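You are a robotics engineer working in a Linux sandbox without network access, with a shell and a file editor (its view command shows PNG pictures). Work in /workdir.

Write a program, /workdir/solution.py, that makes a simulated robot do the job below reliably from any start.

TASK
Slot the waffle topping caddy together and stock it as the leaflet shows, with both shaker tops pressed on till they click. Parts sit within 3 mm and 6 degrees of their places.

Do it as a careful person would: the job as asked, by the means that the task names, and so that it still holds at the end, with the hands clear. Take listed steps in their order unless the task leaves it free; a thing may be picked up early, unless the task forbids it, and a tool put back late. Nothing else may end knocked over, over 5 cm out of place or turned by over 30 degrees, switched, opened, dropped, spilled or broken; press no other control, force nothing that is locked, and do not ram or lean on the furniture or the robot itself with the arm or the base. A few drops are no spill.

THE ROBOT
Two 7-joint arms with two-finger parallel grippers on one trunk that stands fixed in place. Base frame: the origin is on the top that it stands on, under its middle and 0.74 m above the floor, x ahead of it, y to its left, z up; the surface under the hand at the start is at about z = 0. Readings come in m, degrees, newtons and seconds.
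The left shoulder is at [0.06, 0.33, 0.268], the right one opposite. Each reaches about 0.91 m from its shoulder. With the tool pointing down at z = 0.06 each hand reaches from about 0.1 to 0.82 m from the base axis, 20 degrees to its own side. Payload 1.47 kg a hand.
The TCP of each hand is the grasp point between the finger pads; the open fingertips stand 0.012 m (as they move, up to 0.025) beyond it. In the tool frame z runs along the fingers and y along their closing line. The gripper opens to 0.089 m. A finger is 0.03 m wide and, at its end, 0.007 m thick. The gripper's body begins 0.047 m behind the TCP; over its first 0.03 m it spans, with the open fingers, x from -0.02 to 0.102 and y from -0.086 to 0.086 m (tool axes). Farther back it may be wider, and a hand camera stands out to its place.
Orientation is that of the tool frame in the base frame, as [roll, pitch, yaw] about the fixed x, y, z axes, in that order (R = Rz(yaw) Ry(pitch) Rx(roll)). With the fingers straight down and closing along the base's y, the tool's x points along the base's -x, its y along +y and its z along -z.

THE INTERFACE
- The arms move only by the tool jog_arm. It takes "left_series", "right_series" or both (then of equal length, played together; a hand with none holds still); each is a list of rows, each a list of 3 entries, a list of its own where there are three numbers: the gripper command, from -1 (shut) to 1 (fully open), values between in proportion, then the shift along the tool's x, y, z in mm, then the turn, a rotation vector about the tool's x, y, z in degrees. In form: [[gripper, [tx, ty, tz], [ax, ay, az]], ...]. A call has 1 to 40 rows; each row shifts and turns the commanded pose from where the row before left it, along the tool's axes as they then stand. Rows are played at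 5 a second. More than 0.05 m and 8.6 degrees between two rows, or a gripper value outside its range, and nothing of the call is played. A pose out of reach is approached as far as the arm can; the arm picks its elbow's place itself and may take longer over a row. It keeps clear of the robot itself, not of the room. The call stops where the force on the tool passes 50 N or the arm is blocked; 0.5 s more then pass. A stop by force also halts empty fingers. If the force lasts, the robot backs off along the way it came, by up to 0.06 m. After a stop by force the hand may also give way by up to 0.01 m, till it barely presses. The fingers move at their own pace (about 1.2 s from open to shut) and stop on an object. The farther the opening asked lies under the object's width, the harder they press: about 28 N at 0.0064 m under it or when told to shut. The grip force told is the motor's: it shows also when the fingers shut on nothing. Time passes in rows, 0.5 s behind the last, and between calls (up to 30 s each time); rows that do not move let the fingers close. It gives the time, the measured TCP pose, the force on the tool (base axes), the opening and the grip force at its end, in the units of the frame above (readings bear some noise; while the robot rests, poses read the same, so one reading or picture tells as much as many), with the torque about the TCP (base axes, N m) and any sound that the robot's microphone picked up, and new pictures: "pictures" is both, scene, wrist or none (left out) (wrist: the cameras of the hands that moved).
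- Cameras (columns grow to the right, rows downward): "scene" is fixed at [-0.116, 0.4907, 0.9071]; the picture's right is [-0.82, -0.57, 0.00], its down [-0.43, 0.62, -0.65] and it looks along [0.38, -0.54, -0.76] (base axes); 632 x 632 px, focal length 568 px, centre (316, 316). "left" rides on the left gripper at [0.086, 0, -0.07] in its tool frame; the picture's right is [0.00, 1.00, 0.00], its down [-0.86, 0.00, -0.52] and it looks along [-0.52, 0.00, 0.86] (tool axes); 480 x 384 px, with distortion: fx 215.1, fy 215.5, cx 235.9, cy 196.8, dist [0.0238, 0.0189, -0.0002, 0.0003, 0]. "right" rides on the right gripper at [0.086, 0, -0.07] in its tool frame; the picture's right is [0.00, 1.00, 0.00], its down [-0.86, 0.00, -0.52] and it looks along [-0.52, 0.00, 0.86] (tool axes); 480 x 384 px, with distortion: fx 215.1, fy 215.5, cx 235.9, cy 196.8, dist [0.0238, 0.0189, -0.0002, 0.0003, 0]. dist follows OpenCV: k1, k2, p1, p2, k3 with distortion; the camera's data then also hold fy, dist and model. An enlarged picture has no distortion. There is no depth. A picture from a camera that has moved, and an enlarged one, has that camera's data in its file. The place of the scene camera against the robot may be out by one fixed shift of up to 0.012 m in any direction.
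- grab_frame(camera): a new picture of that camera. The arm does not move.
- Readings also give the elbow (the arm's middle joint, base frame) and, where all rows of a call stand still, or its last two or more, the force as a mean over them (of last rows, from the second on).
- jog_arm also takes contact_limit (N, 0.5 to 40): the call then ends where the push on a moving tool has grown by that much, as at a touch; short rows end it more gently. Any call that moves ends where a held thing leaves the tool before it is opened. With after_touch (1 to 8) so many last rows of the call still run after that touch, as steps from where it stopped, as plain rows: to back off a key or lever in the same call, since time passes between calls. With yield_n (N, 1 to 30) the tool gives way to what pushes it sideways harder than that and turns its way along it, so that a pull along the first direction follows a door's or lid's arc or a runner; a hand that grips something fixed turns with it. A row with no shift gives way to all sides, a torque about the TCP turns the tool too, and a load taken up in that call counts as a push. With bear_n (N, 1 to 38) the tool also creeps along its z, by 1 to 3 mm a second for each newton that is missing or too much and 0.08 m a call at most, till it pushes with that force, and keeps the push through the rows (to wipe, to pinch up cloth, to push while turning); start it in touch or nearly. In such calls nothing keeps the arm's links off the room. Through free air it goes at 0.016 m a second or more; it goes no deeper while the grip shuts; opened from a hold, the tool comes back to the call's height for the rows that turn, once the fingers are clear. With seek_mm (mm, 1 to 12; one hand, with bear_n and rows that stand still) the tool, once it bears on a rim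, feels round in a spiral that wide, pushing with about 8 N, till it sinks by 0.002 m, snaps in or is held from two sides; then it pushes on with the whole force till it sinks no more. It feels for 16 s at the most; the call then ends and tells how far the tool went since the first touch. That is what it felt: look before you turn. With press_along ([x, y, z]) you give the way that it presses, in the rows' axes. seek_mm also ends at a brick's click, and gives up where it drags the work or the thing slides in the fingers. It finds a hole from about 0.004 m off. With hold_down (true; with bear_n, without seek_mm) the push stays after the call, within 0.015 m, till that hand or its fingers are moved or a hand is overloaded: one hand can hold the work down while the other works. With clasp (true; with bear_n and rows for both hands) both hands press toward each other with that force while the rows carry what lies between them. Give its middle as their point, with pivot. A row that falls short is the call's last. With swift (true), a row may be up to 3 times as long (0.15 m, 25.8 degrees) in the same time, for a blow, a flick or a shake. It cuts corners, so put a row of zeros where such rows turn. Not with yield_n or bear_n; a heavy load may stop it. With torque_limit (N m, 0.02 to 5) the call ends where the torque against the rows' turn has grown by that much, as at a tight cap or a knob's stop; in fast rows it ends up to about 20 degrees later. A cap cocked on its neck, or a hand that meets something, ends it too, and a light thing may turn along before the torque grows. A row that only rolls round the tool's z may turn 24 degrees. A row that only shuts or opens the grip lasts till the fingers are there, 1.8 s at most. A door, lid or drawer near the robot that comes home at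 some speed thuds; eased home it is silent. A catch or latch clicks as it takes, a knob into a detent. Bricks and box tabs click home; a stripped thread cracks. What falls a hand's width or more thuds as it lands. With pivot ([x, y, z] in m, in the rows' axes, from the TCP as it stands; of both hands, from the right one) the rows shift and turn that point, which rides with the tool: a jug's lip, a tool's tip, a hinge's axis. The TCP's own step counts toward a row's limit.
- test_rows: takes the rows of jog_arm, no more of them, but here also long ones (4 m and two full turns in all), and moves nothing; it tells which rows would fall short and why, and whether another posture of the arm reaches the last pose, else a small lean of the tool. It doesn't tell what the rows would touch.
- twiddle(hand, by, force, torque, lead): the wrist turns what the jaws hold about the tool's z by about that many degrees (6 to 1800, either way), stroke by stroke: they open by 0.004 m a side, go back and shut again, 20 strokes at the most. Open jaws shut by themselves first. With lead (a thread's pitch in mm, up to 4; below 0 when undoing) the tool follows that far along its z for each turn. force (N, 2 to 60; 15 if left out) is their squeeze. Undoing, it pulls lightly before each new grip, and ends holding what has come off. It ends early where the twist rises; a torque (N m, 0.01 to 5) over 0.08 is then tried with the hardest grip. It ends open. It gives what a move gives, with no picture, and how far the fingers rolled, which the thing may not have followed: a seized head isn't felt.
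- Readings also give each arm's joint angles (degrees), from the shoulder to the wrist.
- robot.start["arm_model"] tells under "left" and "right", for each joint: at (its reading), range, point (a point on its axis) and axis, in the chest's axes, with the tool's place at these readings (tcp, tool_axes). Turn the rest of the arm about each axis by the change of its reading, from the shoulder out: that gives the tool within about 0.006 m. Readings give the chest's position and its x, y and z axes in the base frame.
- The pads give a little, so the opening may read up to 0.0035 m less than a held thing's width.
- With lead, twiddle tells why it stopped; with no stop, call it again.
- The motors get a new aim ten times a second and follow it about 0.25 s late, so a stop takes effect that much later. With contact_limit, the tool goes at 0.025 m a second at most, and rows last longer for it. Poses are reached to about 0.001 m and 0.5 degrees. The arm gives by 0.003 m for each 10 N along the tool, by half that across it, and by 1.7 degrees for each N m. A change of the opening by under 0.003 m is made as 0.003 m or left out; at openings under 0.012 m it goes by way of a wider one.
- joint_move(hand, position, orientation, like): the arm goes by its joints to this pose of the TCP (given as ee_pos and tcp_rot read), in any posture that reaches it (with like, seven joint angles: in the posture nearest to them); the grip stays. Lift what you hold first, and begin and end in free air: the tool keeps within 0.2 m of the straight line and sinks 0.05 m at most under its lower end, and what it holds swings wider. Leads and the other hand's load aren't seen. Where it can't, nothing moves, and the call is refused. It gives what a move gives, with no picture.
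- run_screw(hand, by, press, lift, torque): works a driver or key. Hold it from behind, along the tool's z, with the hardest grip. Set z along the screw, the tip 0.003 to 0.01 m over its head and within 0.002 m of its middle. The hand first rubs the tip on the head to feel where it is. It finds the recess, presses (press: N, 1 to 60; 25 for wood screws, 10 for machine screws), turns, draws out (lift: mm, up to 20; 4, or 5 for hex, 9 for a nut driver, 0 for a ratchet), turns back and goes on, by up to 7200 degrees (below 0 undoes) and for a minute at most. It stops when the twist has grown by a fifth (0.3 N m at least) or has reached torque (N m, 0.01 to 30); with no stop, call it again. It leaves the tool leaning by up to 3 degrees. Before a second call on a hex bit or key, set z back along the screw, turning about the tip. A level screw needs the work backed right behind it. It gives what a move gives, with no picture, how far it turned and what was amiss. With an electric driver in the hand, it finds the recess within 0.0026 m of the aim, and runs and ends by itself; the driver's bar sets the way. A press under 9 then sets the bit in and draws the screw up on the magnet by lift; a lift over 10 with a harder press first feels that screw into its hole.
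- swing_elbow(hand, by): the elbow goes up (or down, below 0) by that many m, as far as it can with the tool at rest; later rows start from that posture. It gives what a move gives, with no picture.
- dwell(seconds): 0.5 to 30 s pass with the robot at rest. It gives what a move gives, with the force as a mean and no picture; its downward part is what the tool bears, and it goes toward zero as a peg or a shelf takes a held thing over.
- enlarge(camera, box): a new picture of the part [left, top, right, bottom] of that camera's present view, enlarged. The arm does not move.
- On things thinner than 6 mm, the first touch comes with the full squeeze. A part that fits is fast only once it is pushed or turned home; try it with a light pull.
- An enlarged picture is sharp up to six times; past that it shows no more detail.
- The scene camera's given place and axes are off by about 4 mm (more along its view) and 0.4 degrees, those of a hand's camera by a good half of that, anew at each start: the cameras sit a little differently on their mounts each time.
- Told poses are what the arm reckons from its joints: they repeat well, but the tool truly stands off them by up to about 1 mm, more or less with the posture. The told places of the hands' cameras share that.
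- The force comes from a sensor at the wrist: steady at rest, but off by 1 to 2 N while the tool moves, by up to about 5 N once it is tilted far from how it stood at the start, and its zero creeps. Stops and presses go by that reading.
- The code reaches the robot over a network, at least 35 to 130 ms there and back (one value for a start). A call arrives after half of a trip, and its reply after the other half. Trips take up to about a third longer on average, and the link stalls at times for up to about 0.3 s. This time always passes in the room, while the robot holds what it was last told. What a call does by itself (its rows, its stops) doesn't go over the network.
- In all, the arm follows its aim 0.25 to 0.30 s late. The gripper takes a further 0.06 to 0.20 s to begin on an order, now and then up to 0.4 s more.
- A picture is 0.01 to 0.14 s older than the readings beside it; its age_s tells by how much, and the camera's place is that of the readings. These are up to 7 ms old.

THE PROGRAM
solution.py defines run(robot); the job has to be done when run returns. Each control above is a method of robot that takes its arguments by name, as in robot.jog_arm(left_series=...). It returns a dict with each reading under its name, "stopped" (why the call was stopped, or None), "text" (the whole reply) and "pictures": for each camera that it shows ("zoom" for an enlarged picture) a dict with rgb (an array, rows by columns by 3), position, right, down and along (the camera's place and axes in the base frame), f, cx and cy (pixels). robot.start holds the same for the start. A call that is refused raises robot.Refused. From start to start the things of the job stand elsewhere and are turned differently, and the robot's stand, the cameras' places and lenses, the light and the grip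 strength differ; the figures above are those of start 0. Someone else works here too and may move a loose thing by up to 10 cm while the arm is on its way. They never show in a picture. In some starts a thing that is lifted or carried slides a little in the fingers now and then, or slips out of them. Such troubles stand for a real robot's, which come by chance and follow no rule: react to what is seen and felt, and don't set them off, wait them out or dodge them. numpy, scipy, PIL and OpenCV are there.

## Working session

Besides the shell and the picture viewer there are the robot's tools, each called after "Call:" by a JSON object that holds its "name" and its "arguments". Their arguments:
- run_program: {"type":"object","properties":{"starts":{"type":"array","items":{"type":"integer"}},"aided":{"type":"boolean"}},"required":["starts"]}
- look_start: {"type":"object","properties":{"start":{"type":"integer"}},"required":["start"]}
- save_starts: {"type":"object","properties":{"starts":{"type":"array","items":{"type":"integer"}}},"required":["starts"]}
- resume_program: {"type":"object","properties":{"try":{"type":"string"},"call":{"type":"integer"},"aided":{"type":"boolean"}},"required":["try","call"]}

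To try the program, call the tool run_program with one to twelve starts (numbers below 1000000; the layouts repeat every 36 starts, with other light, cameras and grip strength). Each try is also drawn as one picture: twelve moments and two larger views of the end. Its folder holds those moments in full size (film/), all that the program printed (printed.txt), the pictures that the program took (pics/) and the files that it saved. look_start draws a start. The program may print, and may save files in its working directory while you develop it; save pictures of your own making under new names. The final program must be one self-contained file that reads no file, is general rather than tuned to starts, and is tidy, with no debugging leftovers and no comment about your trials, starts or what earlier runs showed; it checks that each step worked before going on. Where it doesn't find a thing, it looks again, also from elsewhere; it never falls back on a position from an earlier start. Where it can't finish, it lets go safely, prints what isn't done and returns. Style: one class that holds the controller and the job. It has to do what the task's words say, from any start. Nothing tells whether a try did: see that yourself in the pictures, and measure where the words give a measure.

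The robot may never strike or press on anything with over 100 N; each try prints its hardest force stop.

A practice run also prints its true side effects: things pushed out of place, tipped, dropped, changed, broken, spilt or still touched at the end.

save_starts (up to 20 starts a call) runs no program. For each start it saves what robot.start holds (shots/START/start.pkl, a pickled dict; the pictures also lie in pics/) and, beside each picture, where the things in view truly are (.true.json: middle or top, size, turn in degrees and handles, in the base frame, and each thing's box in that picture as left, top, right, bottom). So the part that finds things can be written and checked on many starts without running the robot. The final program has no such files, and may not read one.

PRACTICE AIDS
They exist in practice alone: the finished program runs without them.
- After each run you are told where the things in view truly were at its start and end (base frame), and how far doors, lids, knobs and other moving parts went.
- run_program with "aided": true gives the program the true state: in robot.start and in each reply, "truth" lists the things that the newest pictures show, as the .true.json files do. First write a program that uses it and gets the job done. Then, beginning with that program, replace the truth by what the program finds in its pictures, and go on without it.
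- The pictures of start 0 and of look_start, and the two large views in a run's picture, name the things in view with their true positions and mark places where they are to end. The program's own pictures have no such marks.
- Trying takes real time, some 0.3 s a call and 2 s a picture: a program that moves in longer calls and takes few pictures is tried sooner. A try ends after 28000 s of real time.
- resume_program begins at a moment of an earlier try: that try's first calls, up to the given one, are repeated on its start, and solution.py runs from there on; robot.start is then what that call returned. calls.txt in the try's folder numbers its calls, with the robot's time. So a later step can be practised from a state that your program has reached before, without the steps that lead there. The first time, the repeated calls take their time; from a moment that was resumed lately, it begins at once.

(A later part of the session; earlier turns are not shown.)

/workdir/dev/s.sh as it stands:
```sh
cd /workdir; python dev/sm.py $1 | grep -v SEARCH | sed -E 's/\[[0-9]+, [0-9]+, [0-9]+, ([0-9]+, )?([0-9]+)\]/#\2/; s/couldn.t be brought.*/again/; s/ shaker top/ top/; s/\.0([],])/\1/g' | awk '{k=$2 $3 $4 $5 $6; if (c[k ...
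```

```bash
cd /workdir && bash dev/s.sh 036 | grep -v "TROUBLE again\| FREE [a-z]"; python dev/t20.py | grep ^036.*BAD
```

```text
== 036_start48 done 2 taps 0 1653 s ['2803']
   232 TROUBLE DROPPED second top
   265 EXAMINE second top #64 1 0.42 slant 180 [480, 78, 9] err [-0.7, -0.2, 0.2] TILT 180
   346 TROUBLE-FREE DONE second top
   377 TROUBLE DROPPED sign
   407 EXAMINE sign #89 4 0.35 slant 90 [421, 139, 8] err [-0.9, 1.4, 0.9] 0.5 TILT 90
   416 FREE-DRAG sign [0, 0]
   418 FREE-DRAG sign [0, 0]
   420 FREE-DRAG sign [0, 0]
   421 FREE-DRAG sign [0, 0]
   423 FREE-DRAG sign [0, 0]
   PRINT Stopped all attempts with the sign failed
   460 TROUBLE DROPPED first divider
   488 EXAMINE first divider #104 6 0.60 slant 90 [375, 262, 4] err [-0.8, 0.6, -1.2] 0.4 TILT 90
   562 TROUBLE-FREE DONE first divider
   592 TROUBLE DROPPED board
   619 EXAMINE board #122 6 0.51 slant 90 [141, 140, 5] err [0.3, 0.5, -0.9] 0.6 TILT 90
   661 TROUBLE the left wrist would hang under the tool
   710 EXAMINE board #135 6 0.04 slant 71 [234, 577, 98] err [61.7, 43.8, -93.9] 88.1 TILT 90
   725 EXAMINE board #140 1 0.03 slant 7 [215, 608, 64] err [53.1, 14, -59.8] -37.0 TILT 90
   735 EXAMINE board #145 1 0.00 slant 0 [471, 500, 67] err [310.1, 95.7, -62.6] 76.9 TILT 90
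   761 EXAMINE board #155 4 0.04 slant 107 [231, 581, 118] err [60.7, 38.4, -113.7] 84.8 TILT 90
   776 EXAMINE board #160 2 0.02 slant 67 [253, 604, 98] err [85.3, 34.9, -94.2] -78.1 TILT 90
   789 EXAMINE board #165 1 0.03 slant 8 [217, 613, 72] err [57.4, 11.8, -67.3] -41.2 TILT 90
   799 EXAMINE board #170 1 0.00 slant 0 [471, 500, 67] err [310.2, 95.4, -62.9] 76.9 TILT 90
   854 EXAMINE board #187 4 0.03 slant 63 [228, 581, 122] err [55.7, 40.5, -118.1] 11.8 TILT 90
   870 EXAMINE board #192 2 0.01 slant 63 [220, 527, 136] err [41.6, 81.1, -132] 41.0 TILT 90
   883 EXAMINE board #197 1 0.03 slant 0 [240, 605, 50] err [76, 23.5, -45.6] 1.5 TILT 90
   894 EXAMINE board #202 1 0.03 slant 0 [199, 531, 22] err [16.7, 73.9, -17.9] 30.8 TILT 90
   905 EXAMINE board #207 1 0.00 slant 0 [471, 500, 67] err [310.4, 95.5, -61.6] 76.9 TILT 90
   905 TROUBLE the board can't be found
   933 EXAMINE board #217 6 0.04 slant 99 [234, 578, 89] err [61.8, 43.9, -84.9] 74.3 TILT 90
   950 EXAMINE board #222 1 0.03 slant 10 [221, 611, 75] err [60.8, 13, -71] -42.2 TILT 90
   960 EXAMINE board #227 1 0.00 slant 0 [471, 500, 67] err [310.4, 95.4, -61.8] 76.9 TILT 90
   988 EXAMINE board #237 6 0.03 slant 113 [236, 557, 95] err [56.3, 64, -91] -70.3 TILT 90
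   1004 EXAMINE board #242 1 0.04 slant 0 [215, 610, 42] err [54, 13.3, -37.8] -46.0 TILT 90
   1014 EXAMINE board #247 1 0.00 slant 0 [471, 500, 67] err [310.1, 95.3, -63.6] 76.9 TILT 90
   1070 EXAMINE board #264 2 0.03 slant 63 [228, 581, 123] err [55.8, 41.2, -119] 11.7 TILT 90
   1082 EXAMINE board #269 2 0.02 slant 65 [211, 535, 130] err [31.4, 73, -126.3] 28.5 TILT 90
   1095 EXAMINE board #274 2 0.46 slant 90 [159, 595, 6] err [-2.4, 0.8, -1.8] 0.5 TILT 90
   1131 TROUBLE the board slipped out of the left hand
   1158 EXAMINE board #287 6 0.47 slant 90 [536, 316, 4] err [-0.8, 0.3, 0.5] 0.5 TILT 90
   1186 TROUBLE the board slipped out of the left hand
   1218 EXAMINE board #299 6 0.48 slant 90 [534, 304, 3] err [-1, -0, 0.6] -0.2 TILT 90
   1255   move {} ['heard: thud'] [-0.5, -0.3, -0.1] 265.2 stopped in row 7 (left hand): the held thing left the tool; the commanded 
   1255 TROUBLE the board slipped out of the left hand
   1286 EXAMINE board #312 6 0.50 slant 90 [538, 308, 4] err [-0.5, 0.6, 0.5] -0.2 TILT 90
   1324 TROUBLE the left wrist would hang under the tool
   1370 EXAMINE board #325 6 0.49 slant 90 [569, 305, 3] err [-0.6, 0.4, 0.6] 0.2 TILT 90
   1415 TROUBLE the left wrist would hang under the tool
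   1465 EXAMINE board #337 5 0.54 slant 85 [296, 590, 28] err [-0.9, 1.5, -1] 0.5 TILT 86
   1500 TROUBLE the board slipped out of the left hand
   1530 EXAMINE board #350 4 0.51 slant 72 [410, 508, 23] err [-1.3, 1.5, -0] 0.0 TILT 73
   1572 TROUBLE the left wrist would hang under the tool
   1623 EXAMINE board #363 6 0.49 slant 90 [657, 370, 2] err [-1.1, 1.3, 2.2] -0.0 TILT 90
   1653 TROUBLE the left hand can't get to the board
   PRINT Stopped all attempts with the board failed
== 036_start49 done 3 taps 0 3267 s ['6032']
   206 TROUBLE DROPPED second top
   227 TROUBLE-FREE DONE second top
   254   move {} ['heard: thud'] [-0.3, -0.3, -0.1] 126.2 stopped in row 29 (left hand): the held thing left the tool; the commanded 
   254 TROUBLE the sign slipped out of the left hand
   290 EXAMINE sign #69 3 0.37 slant 90 [165, -120, 8] err [1.2, 0.7, 1] 0.2 TILT 90
   331 TROUBLE DROPPED sign
   360 EXAMINE sign #82 2 0.06 slant 36 [107, -459, 171] err [-197.9, -125.4, 184.7] 38.2 TILT 71
   374 EXAMINE sign #87 2 0.10 slant 56 [175, -273, 191] err [-186.3, -106.9, 164.1] 65.7 TILT 71
   384 EXAMINE sign #92 2 0.06 slant 90 [166, -419, 201] err [-196.7, -125.2, 152.2] 55.8 TILT 74
   399 EXAMINE sign #96 1 0.00 slant 50 [285, -370, 42] err [-59.5, 117.4, 313] 26.0 TILT 74
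   409 EXAMINE sign #101 1 0.00 slant 50 [267, -385, 54] err [-85.4, -130.1, 301.1] -84.4 TILT 74
   436 EXAMINE sign [107, 108] 2 0.08 slant 90 [63, -256, 60] err [-248.8, -72, 295.4] 4.3 TILT 77
   444 EXAMINE sign #113 2 0.06 slant 91 [59, -395, 96] err [-233.6, -60.5, 258.4] 30.4 TILT 77
   455 EXAMINE sign #118 2 0.05 slant 120 [67, -481, 135] err [-176.7, -127.4, 219] -12.4 TILT 77
   469 EXAMINE sign #123 1 0.00 slant 50 [285, -370, 42] err [-61.2, 120.8, 312] 25.0 TILT 77
   479 EXAMINE sign #128 1 0.00 slant 50 [272, -384, 60] err [-83.7, -131.6, 294.5] -82.6 TILT 77
   534 EXAMINE sign #145 6 0.04 slant 60 [-71, -522, 177] err [-103.3, -174.2, 178.8] 24.2 TILT 77
   550 EXAMINE sign #150 1 0.00 slant 50 [285, -370, 42] err [-226.2, -188.6, 313.7] -68.0 TILT 77
   560 EXAMINE sign #155 1 0.00 slant 50 [285, -370, 42] err [-460.1, -111.8, 312.8] 27.0 TILT 83
   574 EXAMINE sign #160 1 0.00 slant 50 [277, -377, 51] err [-85, -142.2, 301.8] -80.3 TILT 83
   574 TROUBLE the sign can't be found
   601 EXAMINE sign #170 6 0.13 slant 38 [88, -473, 199] err [-171, -117.8, 153.3] 77.8 TILT 87
   618 EXAMINE sign #174 1 0.00 slant 50 [285, -370, 42] err [-62, 122.7, 310.3] 23.0 TILT 87
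   627 EXAMINE sign #179 1 0.00 slant 49 [274, -378, 47] err [-84.7, -139.4, 305.2] -79.0 TILT 90
   654 EXAMINE sign #189 6 0.09 slant 21 [109, -482, 179] err [-213, -152.9, 172.1] 52.9 TILT 89
   669 EXAMINE sign #193 1 0.00 slant 50 [285, -370, 42] err [-61.2, 123.8, 310] 24.0 TILT 90
   679 EXAMINE sign #198 1 0.00 slant 51 [279, -379, 46] err [-81.7, -142, 306] -82.2 TILT 90
   737 EXAMINE sign #215 6 0.03 slant 90 [-76, -500, 179] err [-92, -142.9, 173.1] 25.4 TILT 90
   751 EXAMINE sign #220 1 0.00 slant 50 [285, -370, 42] err [-465.9, -120.7, 312.2] 24.0 TILT 91
   762 EXAMINE sign #225 1 0.00 slant 50 [285, -370, 42] err [-363.2, -202.1, 309.2] -6.0 TILT 95
   773 EXAMINE sign #230 1 0.00 slant 48 [277, -382, 55] err [-79.8, -138, 292.9] -88.4 TILT 105
   773 TROUBLE the sign can't be found
   804 EXAMINE sign #240 4 0.07 slant 121 [114, -201, 141] err [-175, -114.7, 207.8] -73.8 TILT 107
   816 EXAMINE sign #244 2 0.11 slant 56 [132, -237, 143] err [-198.3, -103.6, 204.8] -62.3 TILT 107
   826 EXAMINE sign #249 1 0.01 slant 20 [110, -187, 50] err [-162.2, -120.4, 296.2] 42.7 TILT 112
   835 EXAMINE sign #254 1 0.00 slant 46 [292, -383, 47] err [-68.9, -149.4, 298.5] -87.5 TILT 112
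   861 EXAMINE sign [260, 261] 4 0.11 slant 115 [92, -189, 107] err [-160.8, -114.6, 236.6] 83.6 TILT 117
   869 EXAMINE sign #265 2 0.07 slant 65 [101, -252, 101] err [-216.7, -80.2, 244.1] -57.1 TILT 117
   880 EXAMINE sign #270 1 0.01 slant 11 [108, -181, 48] err [-159.9, -129.1, 296] 47.5 TILT 117
   889 EXAMINE sign #275 1 0.00 slant 50 [281, -371, 55] err [-82.9, -149.4, 288.8] 85.7 TILT 117
   944 EXAMINE sign #291 2 0.01 slant 44 [92, -416, 154] err [123.8, -136.8, -144.6] -52.9 TILT 90
   960 EXAMINE sign #296 5 0.24 slant 4 [101, -224, 22] err [7.9, -8.8, -12.8] 1.2 TILT 90
   975 EXAMINE sign #301 1 0.00 slant 50 [285, -370, 42] err [227.7, -67.1, -33.2] 2.0 TILT 90
   988 TROUBLE-FREE DONE sign
   1016 TROUBLE DROPPED first divider
   1039 EXAMINE first divider #316 4 0.48 slant 90 [118, -142, 3] err [0.5, 0.6, 0.4] 0.2 TILT 90
   1099 TROUBLE not standing
   1120 EXAMINE first divider #331 8 0.66 slant 90 [611, 157, -0] err [-0.1, -0.9, 3.8] 0.8 TILT 90
   1192 TROUBLE-FREE DONE first divider
   1219 TROUBLE DROPPED board
   1244 EXAMINE board #346 6 0.51 slant 79 [185, 74, 16] err [-0.4, -0.4, 0.4] 0.1 TILT 80
   1299 TROUBLE the left wrist would hang under the tool
   1345 EXAMINE board #360 2 0.07 slant 94 [467, 325, 85] err [46.4, 47.7, -51.1] 48.4 TILT 90
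   1356 EXAMINE board #365 2 0.05 slant 85 [505, 382, 66] err [60.3, -10.9, -31.7] 31.8 TILT 90
   1367 EXAMINE board #370 3 0.04 slant 61 [493, 349, 79] err [59.6, 19.4, -44.8] -68.1 TILT 90
   1380 EXAMINE board #375 1 0.09 slant 4 [433, 327, 53] err [17.4, 59.6, -19.7] -0.3 TILT 90
   1390 EXAMINE board #380 1 0.00 slant 6 [538, 245, 78] err [155.2, 74.4, -41.5] 3.4 TILT 90
   1414 EXAMINE board #390 6 0.06 slant 71 [495, 360, 76] err [56.5, 13.4, -41.5] -50.8 TILT 90
   1426 EXAMINE board #395 1 0.03 slant 0 [526, 360, 27] err [86.3, -0.8, 7.8] -61.6 TILT 90
   1438 EXAMINE board #400 1 0.09 slant 5 [433, 327, 53] err [18, 59.6, -18.9] -0.4 TILT 90
   1446 EXAMINE board #405 1 0.00 slant 6 [538, 244, 78] err [156.1, 75.4, -40.5] 3.7 TILT 90
   1500 EXAMINE board #421 4 0.01 slant 67 [-11, 124, 182] err [521, -70.7, -148.7] -78.6 TILT 90
   1508 EXAMINE board [422, 423] 2 0.06 slant 75 [-22, 209, 166] err [237.3, 439.5, -133.1] -81.9 TILT 90
   1518 EXAMINE board #428 1 0.03 slant 7 [514, 359, 71] err [75.9, 5.8, -36.6] -58.4 TILT 90
   1529 EXAMINE board #433 1 0.10 slant 7 [312, 136, 32] err [186.9, 215, 1.9] -70.9 TILT 90
   1539 EXAMINE board #438 1 0.00 slant 5 [539, 246, 77] err [155.4, 73.3, -41.3] 3.4 TILT 90
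   1539 TROUBLE the board can't be found
   1565 EXAMINE board #448 2 0.06 slant 94 [498, 375, 109] err [55.8, -3.1, -74.8] -0.2 TILT 90
   1575 EXAMINE board #453 5 0.05 slant 52 [487, 355, 49] err [52.1, 14.4, -15.2] -75.5 TILT 90
   1591 EXAMINE board #458 1 0.06 slant 2 [438, 344, 60] err [13.2, 42.4, -26.1] 11.5 TILT 90
   1600 EXAMINE board #463 1 0.00 slant 0 [543, 245, 77] err [158.9, 71.8, -40.6] 2.8 TILT 90
   1624 EXAMINE board #473 2 0.05 slant 85 [504, 382, 66] err [59.7, -10.7, -32.2] 32.0 TILT 90
   1634 EXAMINE board #478 5 0.04 slant 120 [494, 334, 82] err [66.5, 31.8, -48.1] -63.8 TILT 90
   1649 EXAMINE board #483 1 0.06 slant 0 [437, 342, 63] err [14.2, 43.7, -29.1] 11.1 TILT 90
   1659 EXAMINE board #488 1 0.00 slant 0 [543, 246, 76] err [158, 70.9, -39] 2.2 TILT 90
   1710 EXAMINE board #505 2 0.07 slant 6 [437, 330, 82] err [18.7, 55.1, -48.3] -1.2 TILT 90
   1719 EXAMINE board #509 2 0.01 slant 53 [-40, 164, 135] err [520, -117, -100.6] -44.8 TILT 90
   1733 EXAMINE board #513 2 0.02 slant 0 [-23, 137, 166] err [527, -58, -131] -82.1 TILT 90
   1745 EXAMINE board #518 1 0.03 slant 6 [517, 372, 54] err [74.2, -7.5, -19.7] -63.7 TILT 90
   1756 EXAMINE board #523 1 0.11 slant 8 [309, 160, 34] err [161.7, 210.1, -0.7] -71.4 TILT 90
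   1766 EXAMINE board #528 1 0.00 slant 0 [543, 246, 77] err [159, 71.2, -39.7] 2.1 TILT 90
   1766 TROUBLE the board can't be found
   1789 EXAMINE board #538 4 0.05 slant 61 [490, 352, 63] err [54.5, 22.4, -29.2] -61.1 TILT 90
   1799 EXAMINE board #543 3 0.04 slant 126 [492, 352, 72] err [57.9, 14.9, -37.6] -74.6 TILT 90
   1812 EXAMINE board #548 1 0.09 slant 4 [433, 326, 53] err [17.7, 59.9, -19] -0.4 TILT 90
   1821 EXAMINE board #553 1 0.00 slant 0 [543, 246, 76] err [157.9, 71.4, -39.6] 2.5 TILT 90
   1845 EXAMINE board #563 5 0.05 slant 64 [492, 354, 79] err [57, 14.9, -45.2] -64.4 TILT 90
   1857 EXAMINE board #568 2 0.05 slant 85 [503, 382, 71] err [58.3, -10.5, -36.8] 31.7 TILT 90
   1866 EXAMINE board #573 1 0.09 slant 4 [433, 326, 53] err [18.3, 59.9, -19.5] -0.4 TILT 90
   1876 EXAMINE board #578 1 0.00 slant 0 [543, 246, 77] err [158.8, 71.1, -40.1] 2.6 TILT 90
   1929 EXAMINE board #594 2 0.01 slant 57 [-41, 192, 128] err [492.5, -177.9, -92.4] -39.3 TILT 90
   1941 EXAMINE board #598 2 0.01 slant 0 [-48, 130, 155] err [549.9, -82.7, -120.2] -85.9 TILT 90
   1955 EXAMINE board #603 2 0.08 slant 0 [432, 329, 90] err [14.9, 58.9, -55.4] -0.4 TILT 90
   1966 EXAMINE board #608 1 0.03 slant 7 [514, 358, 70] err [76, 6.8, -35.5] -59.2 TILT 90
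   1977 EXAMINE board #613 1 0.11 slant 7 [312, 135, 33] err [187.6, 214.7, 0.2] -70.8 TILT 90
   1988 EXAMINE board #618 1 0.00 slant 0 [543, 246, 77] err [158.5, 71.2, -40.7] 2.3 TILT 90
   1988 TROUBLE the board can't be found
   2014 EXAMINE board #628 5 0.06 slant 90 [496, 370, 106] err [55.5, -1.3, -71.7] 17.7 TILT 90
   2027 EXAMINE board #633 2 0.04 slant 72 [507, 394, 91] err [60.1, -21.8, -56.9] 68.1 TILT 90
   2036 EXAMINE board #638 1 0.06 slant 5 [438, 346, 60] err [13.3, 40.2, -25.9] 10.1 TILT 90
   2044 EXAMINE board #643 1 0.00 slant 7 [538, 245, 78] err [154.5, 74.1, -41.2] 3.7 TILT 90
   2067 EXAMINE board #653 5 0.06 slant 67 [495, 358, 79] err [58.3, 10.2, -45] -54.8 TILT 90
   2079 EXAMINE board #658 2 0.05 slant 74 [505, 387, 76] err [59.2, -14.4, -41.4] 57.5 TILT 90
   2091 EXAMINE board #663 1 0.04 slant 0 [437, 340, 60] err [14.8, 46.4, -26.1] 14.3 TILT 90
   2101 EXAMINE board #668 1 0.00 slant 0 [543, 246, 77] err [158.4, 71.7, -40.9] 2.6 TILT 90
   2153 EXAMINE board [681, 682, 683] 4 0.02 slant 37 [-10, 120, 144] err [523.6, -61.2, -110.3] -85.8 TILT 90
   2166 EXAMINE board #687 2 0.01 slant 105 [4, 179, 146] err [461.1, -159, -112.2] -83.7 TILT 90
   2178 EXAMINE board #692 1 0.03 slant 10 [513, 362, 72] err [73.7, 3.7, -37.9] -59.7 TILT 90
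   2188 EXAMINE board #697 1 0.12 slant 8 [308, 160, 33] err [162, 209.7, -0] -71.1 TILT 90
   2199 EXAMINE board #702 1 0.00 slant 0 [543, 246, 77] err [158.9, 70.9, -40.6] 2.3 TILT 90
   2199 TROUBLE the board can't be found
   2225 EXAMINE board #712 4 0.05 slant 82 [506, 382, 70] err [61.6, -11.8, -35.5] 44.8 TILT 90
   2237 EXAMINE board #717 3 0.04 slant 120 [496, 334, 81] err [68, 31.7, -46.7] -62.4 TILT 90
   2250 EXAMINE board #722 1 0.04 slant 0 [437, 340, 60] err [14.4, 45.9, -25.7] 15.5 TILT 90
   2260 EXAMINE board #727 1 0.00 slant 0 [543, 246, 76] err [158.4, 70.5, -39.6] 2.5 TILT 90
   2283 EXAMINE board #737 3 0.05 slant 115 [484, 336, 62] err [56.1, 34.9, -28.2] -69.2 TILT 90
   2293 EXAMINE board #742 2 0.04 slant 92 [513, 384, 88] err [67.4, -15.3, -53.6] 22.6 TILT 90
   2304 EXAMINE board #747 2 0.04 slant 93 [466, 322, 95] err [47.2, 50.8, -60.6] 10.5 TILT 90
   2315 EXAMINE board #752 1 0.09 slant 4 [433, 327, 53] err [18, 59.7, -19.5] -0.4 TILT 90
   2324 EXAMINE board #757 1 0.00 slant 0 [543, 246, 76] err [158.1, 70.7, -39.3] 1.9 TILT 90
   2380 EXAMINE board #773 4 0.01 slant 0 [-51, 143, 152] err [551.4, -28.3, -116.8] -84.6 TILT 90
   2392 EXAMINE board #777 2 0.01 slant 113 [-32, 199, 123] err [482.7, -170.3, -90.9] -53.7 TILT 90
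< truncated lines 181-213 >
...rd #971 1 0.00 slant 0 [543, 245, 78] err [159.6, 71.6, -41.7] 2.3 TILT 90
   2877 EXAMINE board #981 7 0.05 slant 90 [505, 378, 86] err [60.4, -12.1, -52.2] 36.3 TILT 90
   2891 EXAMINE board #986 1 0.09 slant 4 [433, 327, 53] err [18.3, 59.5, -19.2] -0.4 TILT 90
   2899 EXAMINE board #991 1 0.00 slant 7 [538, 246, 79] err [154.3, 74.5, -41.8] 3.8 TILT 90
   2923 EXAMINE board #1001 5 0.05 slant 66 [495, 357, 79] err [59, 10.5, -45.1] -56.3 TILT 90
   2936 EXAMINE board #1006 2 0.05 slant 86 [505, 382, 65] err [60.8, -11.5, -30.6] 31.5 TILT 90
   2947 EXAMINE board #1011 1 0.09 slant 4 [433, 327, 53] err [17.8, 59.7, -19.1] -0.4 TILT 90
   2956 EXAMINE board #1016 1 0.00 slant 6 [538, 245, 78] err [155.4, 74.4, -41.5] 3.1 TILT 90
   3010 EXAMINE board [1029, 1030] 2 0.04 slant 57 [-21, 142, 169] err [148.7, 520.8, -36.1] -86.1 TILT 90
   3019 EXAMINE board [1031, 1032, 1033] 2 0.01 slant 48 [-36, 99, 145] err [559.3, -34.4, -109.6] -81.4 TILT 90
   3027 EXAMINE board #1037 2 0.01 slant 114 [-36, 196, 127] err [488.7, -168, -92.8] -64.0 TILT 90
   3039 EXAMINE board #1042 1 0.04 slant 12 [514, 361, 79] err [74.6, 4.7, -45.2] -60.1 TILT 90
   3049 EXAMINE board #1047 1 0.11 slant 8 [312, 136, 33] err [185.5, 215.8, 1.1] -70.8 TILT 90
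   3060 EXAMINE board #1052 1 0.00 slant 0 [543, 245, 77] err [158.7, 72.2, -40.8] 2.3 TILT 90
   3082 EXAMINE board #1062 7 0.06 slant 103 [493, 385, 86] err [46.8, -14.3, -52.1] -23.8 TILT 90
   3097 EXAMINE board #1067 1 0.04 slant 0 [437, 340, 61] err [15.6, 46.2, -26.5] 15.1 TILT 90
   3106 EXAMINE board #1072 1 0.00 slant 0 [543, 245, 78] err [159, 72.4, -40.6] 2.1 TILT 90
   3128 EXAMINE board #1082 3 0.05 slant 116 [487, 357, 47] err [51.3, 13.9, -12.6] -65.0 TILT 90
   3139 EXAMINE board #1087 2 0.05 slant 75 [505, 387, 76] err [60, -14, -41.8] 59.7 TILT 90
   3150 EXAMINE board #1092 2 0.04 slant 84 [474, 336, 124] err [49.1, 35.1, -90.3] -25.1 TILT 90
   3160 EXAMINE board #1097 1 0.06 slant 4 [438, 346, 60] err [13.3, 40.6, -25.7] 10.5 TILT 90
   3170 EXAMINE board #1102 1 0.00 slant 5 [539, 246, 77] err [155.2, 72.9, -40.2] 2.9 TILT 90
   3224 EXAMINE board [1115, 1116, 1117] 4 0.01 slant 0 [-28, 129, 182] err [529.6, -96.8, -147.3] 88.3 TILT 90
   3239 EXAMINE board #1122 2 0.07 slant 8 [440, 330, 85] err [20.7, 54.2, -50.8] -0.8 TILT 90
   3248 EXAMINE board #1127 1 0.03 slant 11 [515, 359, 79] err [76.5, 6.6, -44.9] -61.9 TILT 90
   3258 EXAMINE board #1132 1 0.11 slant 8 [309, 159, 33] err [164.3, 209.4, -0] -71.3 TILT 90
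   3267 EXAMINE board #1137 1 0.00 slant 0 [543, 245, 77] err [158.7, 71.9, -41.3] 2.2 TILT 90
   PRINT Stopped all attempts with the board failed
== 036_start50 done 3 taps 0 2678 s ['4536']
   216 TROUBLE DROPPED second top
   253 EXAMINE second top #63 1 0.43 slant 180 [199, 149, 8] err [-0.1, 0.3, 1.2] TILT 180
   335 TROUBLE-FREE DONE second top
   364 TROUBLE DROPPED sign
   390 EXAMINE sign #87 6 0.44 slant 31 [400, 167, 23] err [0.1, -0.2, 0.4] -0.6 TILT 31
   460 TROUBLE-FREE DONE sign
   490 TROUBLE DROPPED first divider
   518 EXAMINE first divider #106 4 0.70 slant 90 [404, 87, 3] err [0.4, -0, 0.2] -0.3 TILT 90
   570 TROUBLE the right wrist would hang under the tool
   604 TROUBLE-FREE DONE first divider
   636 TROUBLE DROPPED board
   663 EXAMINE board #124 6 0.60 slant 90 [419, 122, 3] err [0.6, -0.6, 0.8] -0.0 TILT 90
   700 FREE-DRAG board [78, -45]
   727 EXAMINE board #138 7 0.65 slant 90 [487, 78, 3] err [0.7, -0.1, 0.7] 0.4 TILT 90
   775 TROUBLE the left wrist would hang under the tool
   826 EXAMINE board #152 6 0.04 slant 88 [403, 290, 93] err [286.1, 370, -73.2] -19.1 TILT 89
   844 EXAMINE board #157 1 0.01 slant 0 [413, 368, 47] err [187.5, 343, -26.6] 62.4 TILT 89
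   854 EXAMINE board #162 1 0.12 slant 2 [591, 299, 18] err [368.1, 344.1, 34.2] -0.7 TILT 89
   864 EXAMINE board #167 1 0.00 slant 3 [554, 392, 71] err [247.3, 322.4, -40.6] -35.2 TILT 89
   891 EXAMINE board #177 4 0.04 slant 85 [396, 299, 87] err [268.3, 371.9, -67.5] -3.0 TILT 89
   907 EXAMINE board #182 2 0.04 slant 74 [390, 274, 80] err [328.3, 354.5, -62] -46.4 TILT 89
   919 EXAMINE board #187 1 0.01 slant 9 [411, 369, 50] err [185.4, 342, -30.2] 62.8 TILT 89
   929 EXAMINE board #192 1 0.01 slant 0 [711, 489, 51] err [325.2, 262.2, 94.1] -22.5 TILT 89
   938 EXAMINE board #197 1 0.00 slant 0 [561, 395, 70] err [254.3, 318.3, -37.3] -37.1 TILT 89
   998 EXAMINE board #213 4 0.01 slant 49 [-76, 145, 97] err [625.6, -435.5, -79] -63.6 TILT 89
   1010 EXAMINE board [214, 215, 216] 2 0.01 slant 129 [-50, 108, 157] err [661.9, -407.3, -137.5] 87.7 TILT 89
   1024 EXAMINE board #221 1 0.05 slant 0 [380, 330, 66] err [236.7, 354.8, -48] 74.4 TILT 89
   1035 EXAMINE board #226 1 0.06 slant 9 [361, 688, 12] err [-46.5, 53.6, 6.6] 3.1 TILT 89
   1043 EXAMINE board #231 1 0.00 slant 5 [558, 392, 70] err [252.3, 321.2, -36.7] -38.2 TILT 89
   1043 TROUBLE the board can't be found
   1072 EXAMINE board #241 6 0.04 slant 85 [396, 288, 84] err [321, 341.8, -64.8] -4.3 TILT 89
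   1088 EXAMINE board #246 1 0.01 slant 8 [411, 368, 49] err [186.7, 343, -29.6] 62.8 TILT 89
   1097 EXAMINE board #251 1 0.01 slant 0 [721, 491, 44] err [333.5, 257.5, 107.8] -26.1 TILT 89
   1106 EXAMINE board #256 1 0.00 slant 0 [574, 390, 80] err [270.6, 318.2, -46.7] -23.6 TILT 89
   1133 EXAMINE board #266 4 0.03 slant 108 [398, 250, 105] err [299.6, 409.6, -84.5] -51.8 TILT 89
   1146 EXAMINE board #271 2 0.04 slant 70 [696, 615, 81] err [287.9, 195.8, 63.3] 46.6 TILT 89
   1156 EXAMINE board #276 1 0.01 slant 0 [413, 367, 46] err [188.3, 343.7, -26.8] 61.8 TILT 89
   1166 EXAMINE board #281 1 0.01 slant 0 [719, 490, 56] err [334.8, 259.6, 96] -23.5 TILT 89
   1176 EXAMINE board #286 1 0.00 slant 8 [555, 389, 75] err [249, 325.5, -41.6] -34.8 TILT 89
   1230 EXAMINE board [299, 300, 301] 6 0.02 slant 90 [-82, 64, 113] err [-745.5, -368.3, -94.9] 87.6 TILT 89
   1251 EXAMINE board #306 1 0.07 slant 0 [380, 327, 29] err [235, 359.8, -11.7] 74.1 TILT 89
   1261 EXAMINE board #311 1 0.09 slant 6 [375, 701, 51] err [-27.6, 48.2, -32.2] 2.1 TILT 89
   1269 EXAMINE board #316 1 0.00 slant 7 [555, 390, 70] err [250.7, 323.5, -36.5] -35.7 TILT 89
   1269 TROUBLE the board can't be found
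   1297 EXAMINE board #326 6 0.04 slant 83 [400, 299, 94] err [271.5, 369.1, -76.5] -0.4 TILT 89
   1315 EXAMINE board #331 1 0.01 slant 9 [411, 369, 50] err [186.1, 342.5, -32] 63.2 TILT 89
   1323 EXAMINE board #336 1 0.02 slant 4 [743, 485, 35] err [349.3, 263.8, 126.7] -30.1 TILT 89
   1334 EXAMINE board #341 1 0.00 slant 7 [556, 391, 69] err [251, 322.1, -36.4] -36.7 TILT 89
   1359 EXAMINE board #351 6 0.04 slant 105 [402, 254, 110] err [311.1, 395.7, -91.3] -46.6 TILT 89
   1374 EXAMINE board #356 1 0.01 slant 8 [410, 368, 49] err [186.8, 343, -28.8] 63.4 TILT 89
   1385 EXAMINE board #361 1 0.12 slant 2 [592, 299, 18] err [370.5, 342.7, 30.4] -0.8 TILT 89
   1395 EXAMINE board #366 1 0.00 slant 6 [558, 393, 70] err [252.9, 320, -36.2] -38.7 TILT 89
   1448 EXAMINE board [379, 380, 381] 6 0.05 slant 58 [-90, 143, 119] err [-664.9, -392, -102.3] -72.4 TILT 89
   1468 EXAMINE board #386 1 0.09 slant 9 [376, 301, 38] err [249.9, 381.8, -18.1] 73.1 TILT 89
   1479 EXAMINE board #391 1 0.07 slant 9 [363, 685, 15] err [-46.5, 56.7, 3.6] 0.6 TILT 89
   1488 EXAMINE board #396 1 0.00 slant 8 [547, 389, 73] err [241.3, 326.8, -41.9] -28.7 TILT 89
   1488 TROUBLE the board can't be found
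   1514 EXAMINE board #406 4 0.03 slant 103 [408, 257, 118] err [344.8, 364, -98.9] -43.4 TILT 89
   1530 EXAMINE board #411 2 0.03 slant 89 [401, 291, 87] err [282.8, 370.5, -68.3] -18.8 TILT 89
   1541 EXAMINE board #416 1 0.01 slant 8 [411, 371, 48] err [185, 340.4, -29.3] 62.7 TILT 89
   1551 EXAMINE board #421 1 0.01 slant 0 [713, 493, 57] err [329.3, 258, 91.2] -24.8 TILT 89
   1562 EXAMINE board #426 1 0.00 slant 6 [558, 394, 69] err [251.8, 319.6, -36.4] -39.2 TILT 89
   1589 EXAMINE board #436 6 0.03 slant 80 [396, 292, 87] err [288.9, 364.3, -68.9] 5.6 TILT 89
   1606 EXAMINE board #441 1 0.01 slant 9 [400, 353, 40] err [184.8, 359.8, -21.3] 67.2 TILT 89
   1616 EXAMINE board #446 1 0.14 slant 2 [591, 299, 17] err [368.4, 343.6, 33.5] -0.7 TILT 89
   1627 EXAMINE board #451 1 0.00 slant 9 [571, 391, 77] err [266.6, 318.4, -44.7] -20.5 TILT 89
   1681 EXAMINE board [464, 465, 466] 6 0.03 slant 118 [-85, 99, 121] err [-698.2, -398.7, -104.4] -89.2 TILT 89
   1703 EXAMINE board #471 1 0.05 slant 0 [381, 334, 67] err [236.6, 351.1, -46.8] 74.5 TILT 89
   1714 EXAMINE board #476 1 0.12 slant 8 [369, 696, 38] err [-35.3, 50.5, -18.6] 1.6 TILT 89
   1723 EXAMINE board #481 1 0.00 slant 4 [553, 391, 71] err [247.4, 323.1, -38.3] -34.7 TILT 89
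   1723 TROUBLE the board can't be found
   1752 EXAMINE board #491 2 0.04 slant 107 [399, 251, 105] err [344.1, 371.7, -84.5] -51.0 TILT 89
   1764 EXAMINE board #496 4 0.02 slant 93 [410, 311, 97] err [272.3, 354.4, -77.9] -27.2 TILT 89
   1779 EXAMINE board #501 1 0.01 slant 11 [402, 356, 48] err [197.3, 350.1, -27.9] 67.2 TILT 89
   1789 EXAMINE board #506 1 0.01 slant 0 [737, 483, 43] err [346.6, 266.9, 115.7] -28.5 TILT 89
   1799 EXAMINE board #511 1 0.00 slant 7 [556, 389, 71] err [251.5, 324.4, -37.7] -35.7 TILT 89
   1823 EXAMINE board #521 4 0.04 slant 85 [396, 299, 86] err [269.7, 371.2, -65.9] -3.0 TILT 89
   1839 EXAMINE board #526 2 0.03 slant 104 [402, 240, 115] err [358.9, 373.5, -95.2] -45.9 TILT 89
   1852 EXAMINE board #531 1 0.01 slant 10 [406, 369, 45] err [181.4, 344, -26.4] 65.6 TILT 89
   1862 EXAMINE board #536 1 0.13 slant 2 [591, 299, 17] err [367, 345.3, 33.1] -0.7 TILT 89
   1871 EXAMINE board #541 1 0.00 slant 7 [557, 392, 73] err [251.6, 321.4, -40.7] -36.6 TILT 89
   1922 EXAMINE board [554, 555, 556] 4 0.10 slant 115 [-101, 97, 80] err [-706.8, -406.2, -64.3] 87.4 TILT 89
   1942 EXAMINE board #560 2 0.01 slant 53 [-72, 129, 110] err [614.9, -467.4, -91] -60.2 TILT 89
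   1957 EXAMINE board #565 1 0.09 slant 0 [380, 324, 24] err [240.7, 359.6, -4.2] 74.1 TILT 89
   1967 EXAMINE board #570 1 0.08 slant 0 [381, 700, 56] err [-23.2, 51.5, -37] 1.4 TILT 89
   1975 EXAMINE board #575 1 0.00 slant 8 [553, 389, 74] err [248.4, 325.6, -40.9] -33.4 TILT 89
   1975 TROUBLE the board can't be found
   2004 EXAMINE board #585 4 0.04 slant 113 [402, 265, 107] err [346.9, 349.7, -87.9] -61.2 TILT 89
   2019 EXAMINE board #590 2 0.02 slant 112 [701, 582, 76] err [288.9, 225.2, 62.2] 51.1 TILT 89
   2031 EXAMINE board #595 1 0.04 slant 0 [387, 355, 23] err [174.4, 362, -5.3] 74.2 TILT 89
   2041 EXAMINE board #600 1 0.01 slant 0 [713, 493, 52] err [328.6, 255.9, 99] -25.2 TILT 89
   2051 EXAMINE board #605 1 0.00 slant 8 [553, 389, 72] err [248.1, 324.7, -40.3] -34.4 TILT 89
   2078 EXAMINE board #615 6 0.04 slant 94 [404, 287, 99] err [315.7, 348.5, -80.1] -6.8 TILT 89
   2096 EXAMINE board #620 1 0.01 slant 9 [411, 368, 51] err [186.9, 342.5, -31] 63.3 TILT 89
   2105 EXAMINE board #625 1 0.12 slant 2 [593, 299, 17] err [369, 344.5, 35.1] -0.6 TILT 89
   2115 EXAMINE board #630 1 0.00 slant 9 [554, 391, 71] err [248.9, 323, -37.8] -34.6 TILT 89
   2172 EXAMINE board [643, 644, 645] 6 0.02 slant 53 [-68, 127, 119] err [631.6, -442.8, -101] -57.2 TILT 89
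   2190 EXAMINE board #650 1 0.08 slant 0 [381, 327, 24] err [237.5, 358.3, -5.7] 74.0 TILT 89
   2200 EXAMINE board #655 1 0.08 slant 0 [381, 700, 56] err [-23.1, 51.5, -37.3] 1.1 TILT 89
   2209 EXAMINE board #660 1 0.00 slant 0 [556, 395, 71] err [250.1, 318, -38.5] -37.8 TILT 89
   2234 EXAMINE board #670 4 0.04 slant 82 [400, 299, 93] err [278, 365.3, -72] -0.9 TILT 89
   2247 EXAMINE board #675 2 0.02 slant 79 [690, 630, 114] err [296, 184.2, 32.4] 31.2 TILT 89
   2258 EXAMINE board #680 1 0.01 slant 10 [405, 370, 46] err [180.7, 343.6, -26.2] 66.1 TILT 89
   2267 EXAMINE board #685 1 0.02 slant 0 [725, 486, 49] err [336.8, 267, 100.3] -20.8 TILT 89
   2276 EXAMINE board #690 1 0.00 slant 0 [556, 396, 67] err [249.4, 317.3, -35] -40.9 TILT 89
   2301 EXAMINE board #700 6 0.04 slant 91 [400, 289, 97] err [289.8, 367.8, -78] -22.5 TILT 89
   2319 EXAMINE board #705 1 0.01 slant 8 [411, 368, 50] err [186.7, 342.4, -31] 63.4 TILT 89
   2329 EXAMINE board #710 1 0.01 slant 3 [704, 453, 54] err [338.9, 277.4, 90] 87.3 TILT 89
   2339 EXAMINE board #715 1 0.00 slant 0 [551, 392, 70] err [245.1, 323, -36.9] -34.2 TILT 89
   2393 EXAMINE board #731 4 0.01 slant 53 [-69, 130, 110] err [623.3, -452.3, -91] -59.4 TILT 89
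   2405 EXAMINE board [732, 733, 734] 2 0.01 slant 180 [-53, 114, 148] err [654, -414.9, -124.7] -79.9 TILT 89
   2420 EXAMINE board #739 1 0.05 slant 0 [381, 330, 54] err [239, 353.4, -34.2] 74.3 TILT 89
   2432 EXAMINE board #744 1 0.12 slant 8 [372, 697, 44] err [-31.8, 50.8, -25.4] 1.3 TILT 89
   2440 EXAMINE board #749 1 0.00 slant 7 [556, 389, 70] err [251.3, 324.5, -37.7] -35.8 TILT 89
   2470 EXAMINE board #759 4 0.03 slant 84 [398, 299, 90] err [278.9, 364.1, -73.2] -2.5 TILT 89
   2485 EXAMINE board #764 2 0.04 slant 110 [396, 248, 101] err [351.4, 368.6, -81.1] -55.2 TILT 89
   2498 EXAMINE board #769 1 0.01 slant 9 [411, 368, 51] err [185.6, 343.1, -32.6] 63.0 TILT 89
   2507 EXAMINE board #774 1 0.01 slant 0 [715, 488, 48] err [327.8, 262.1, 102.7] -22.0 TILT 89
   2517 EXAMINE board #779 1 0.00 slant 4 [555, 392, 70] err [249.6, 321.9, -37.4] -34.1 TILT 89
   2542 EXAMINE board #789 4 0.04 slant 85 [399, 298, 91] err [271.9, 370.7, -71.8] -4.8 TILT 89
   2553 EXAMINE board #794 2 0.02 slant 79 [692, 628, 111] err [298.2, 182.4, 36.5] 32.7 TILT 89
   2564 EXAMINE board #799 1 0.01 slant 9 [410, 368, 50] err [185.2, 343.2, -32] 63.5 TILT 89
   2575 EXAMINE board #804 1 0.02 slant 0 [740, 483, 40] err [347.7, 265.7, 122.2] -32.8 TILT 89
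   2585 EXAMINE board #809 1 0.00 slant 6 [556, 393, 74] err [251.9, 319.2, -41.3] -36.8 TILT 89
   2638 EXAMINE board [822, 823, 824] 6 0.03 slant 53 [-78, 108, 102] err [-698.2, -376.1, -83.2] 51.0 TILT 89
   2660 EXAMINE board #829 1 0.05 slant 0 [381, 334, 67] err [236.4, 351.3, -48.2] 74.4 TILT 89
   2670 EXAMINE board #834 1 0.12 slant 8 [372, 697, 45] err [-31.9, 50.7, -25.7] 1.3 TILT 89
   2678 EXAMINE board #839 1 0.00 slant 6 [558, 392, 68] err [251.7, 321, -34.9] -38.5 TILT 89
   PRINT Stopped all attempts with the board failed
== 036_start51 done 3 taps 0 523 s ['787']
   227 TROUBLE DROPPED first top
   251 TROUBLE-FREE DONE first top
   290 TROUBLE DROPPED sign
   316 EXAMINE sign #68 4 0.43 slant 90 [321, -54, 8] err [-0.8, -0.4, 1.2] 0.4 TILT 90
   332 FREE-DRAG sign [0, 0]
   333 FREE-DRAG sign [0, 0]
   335 FREE-DRAG sign [0, 0]
   336 FREE-DRAG sign [0, 0]
   338 FREE-DRAG sign [0, 0]
   PRINT Stopped all attempts with the sign failed
   376 TROUBLE DROPPED first divider
   401 EXAMINE first divider #83 3 0.50 slant 90 [513, 408, -0] err [-0.2, 2.6, 3.4] 0.3 TILT 90
   460 TROUBLE-FREE DONE first divider
   482 TROUBLE DROPPED board
   507 EXAMINE board #101 8 0.42 slant 6 [410, 453, 72] err [0.3, 1.4, -0.5] 0.3 TILT 6
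   523 TROUBLE-FREE DONE board
```

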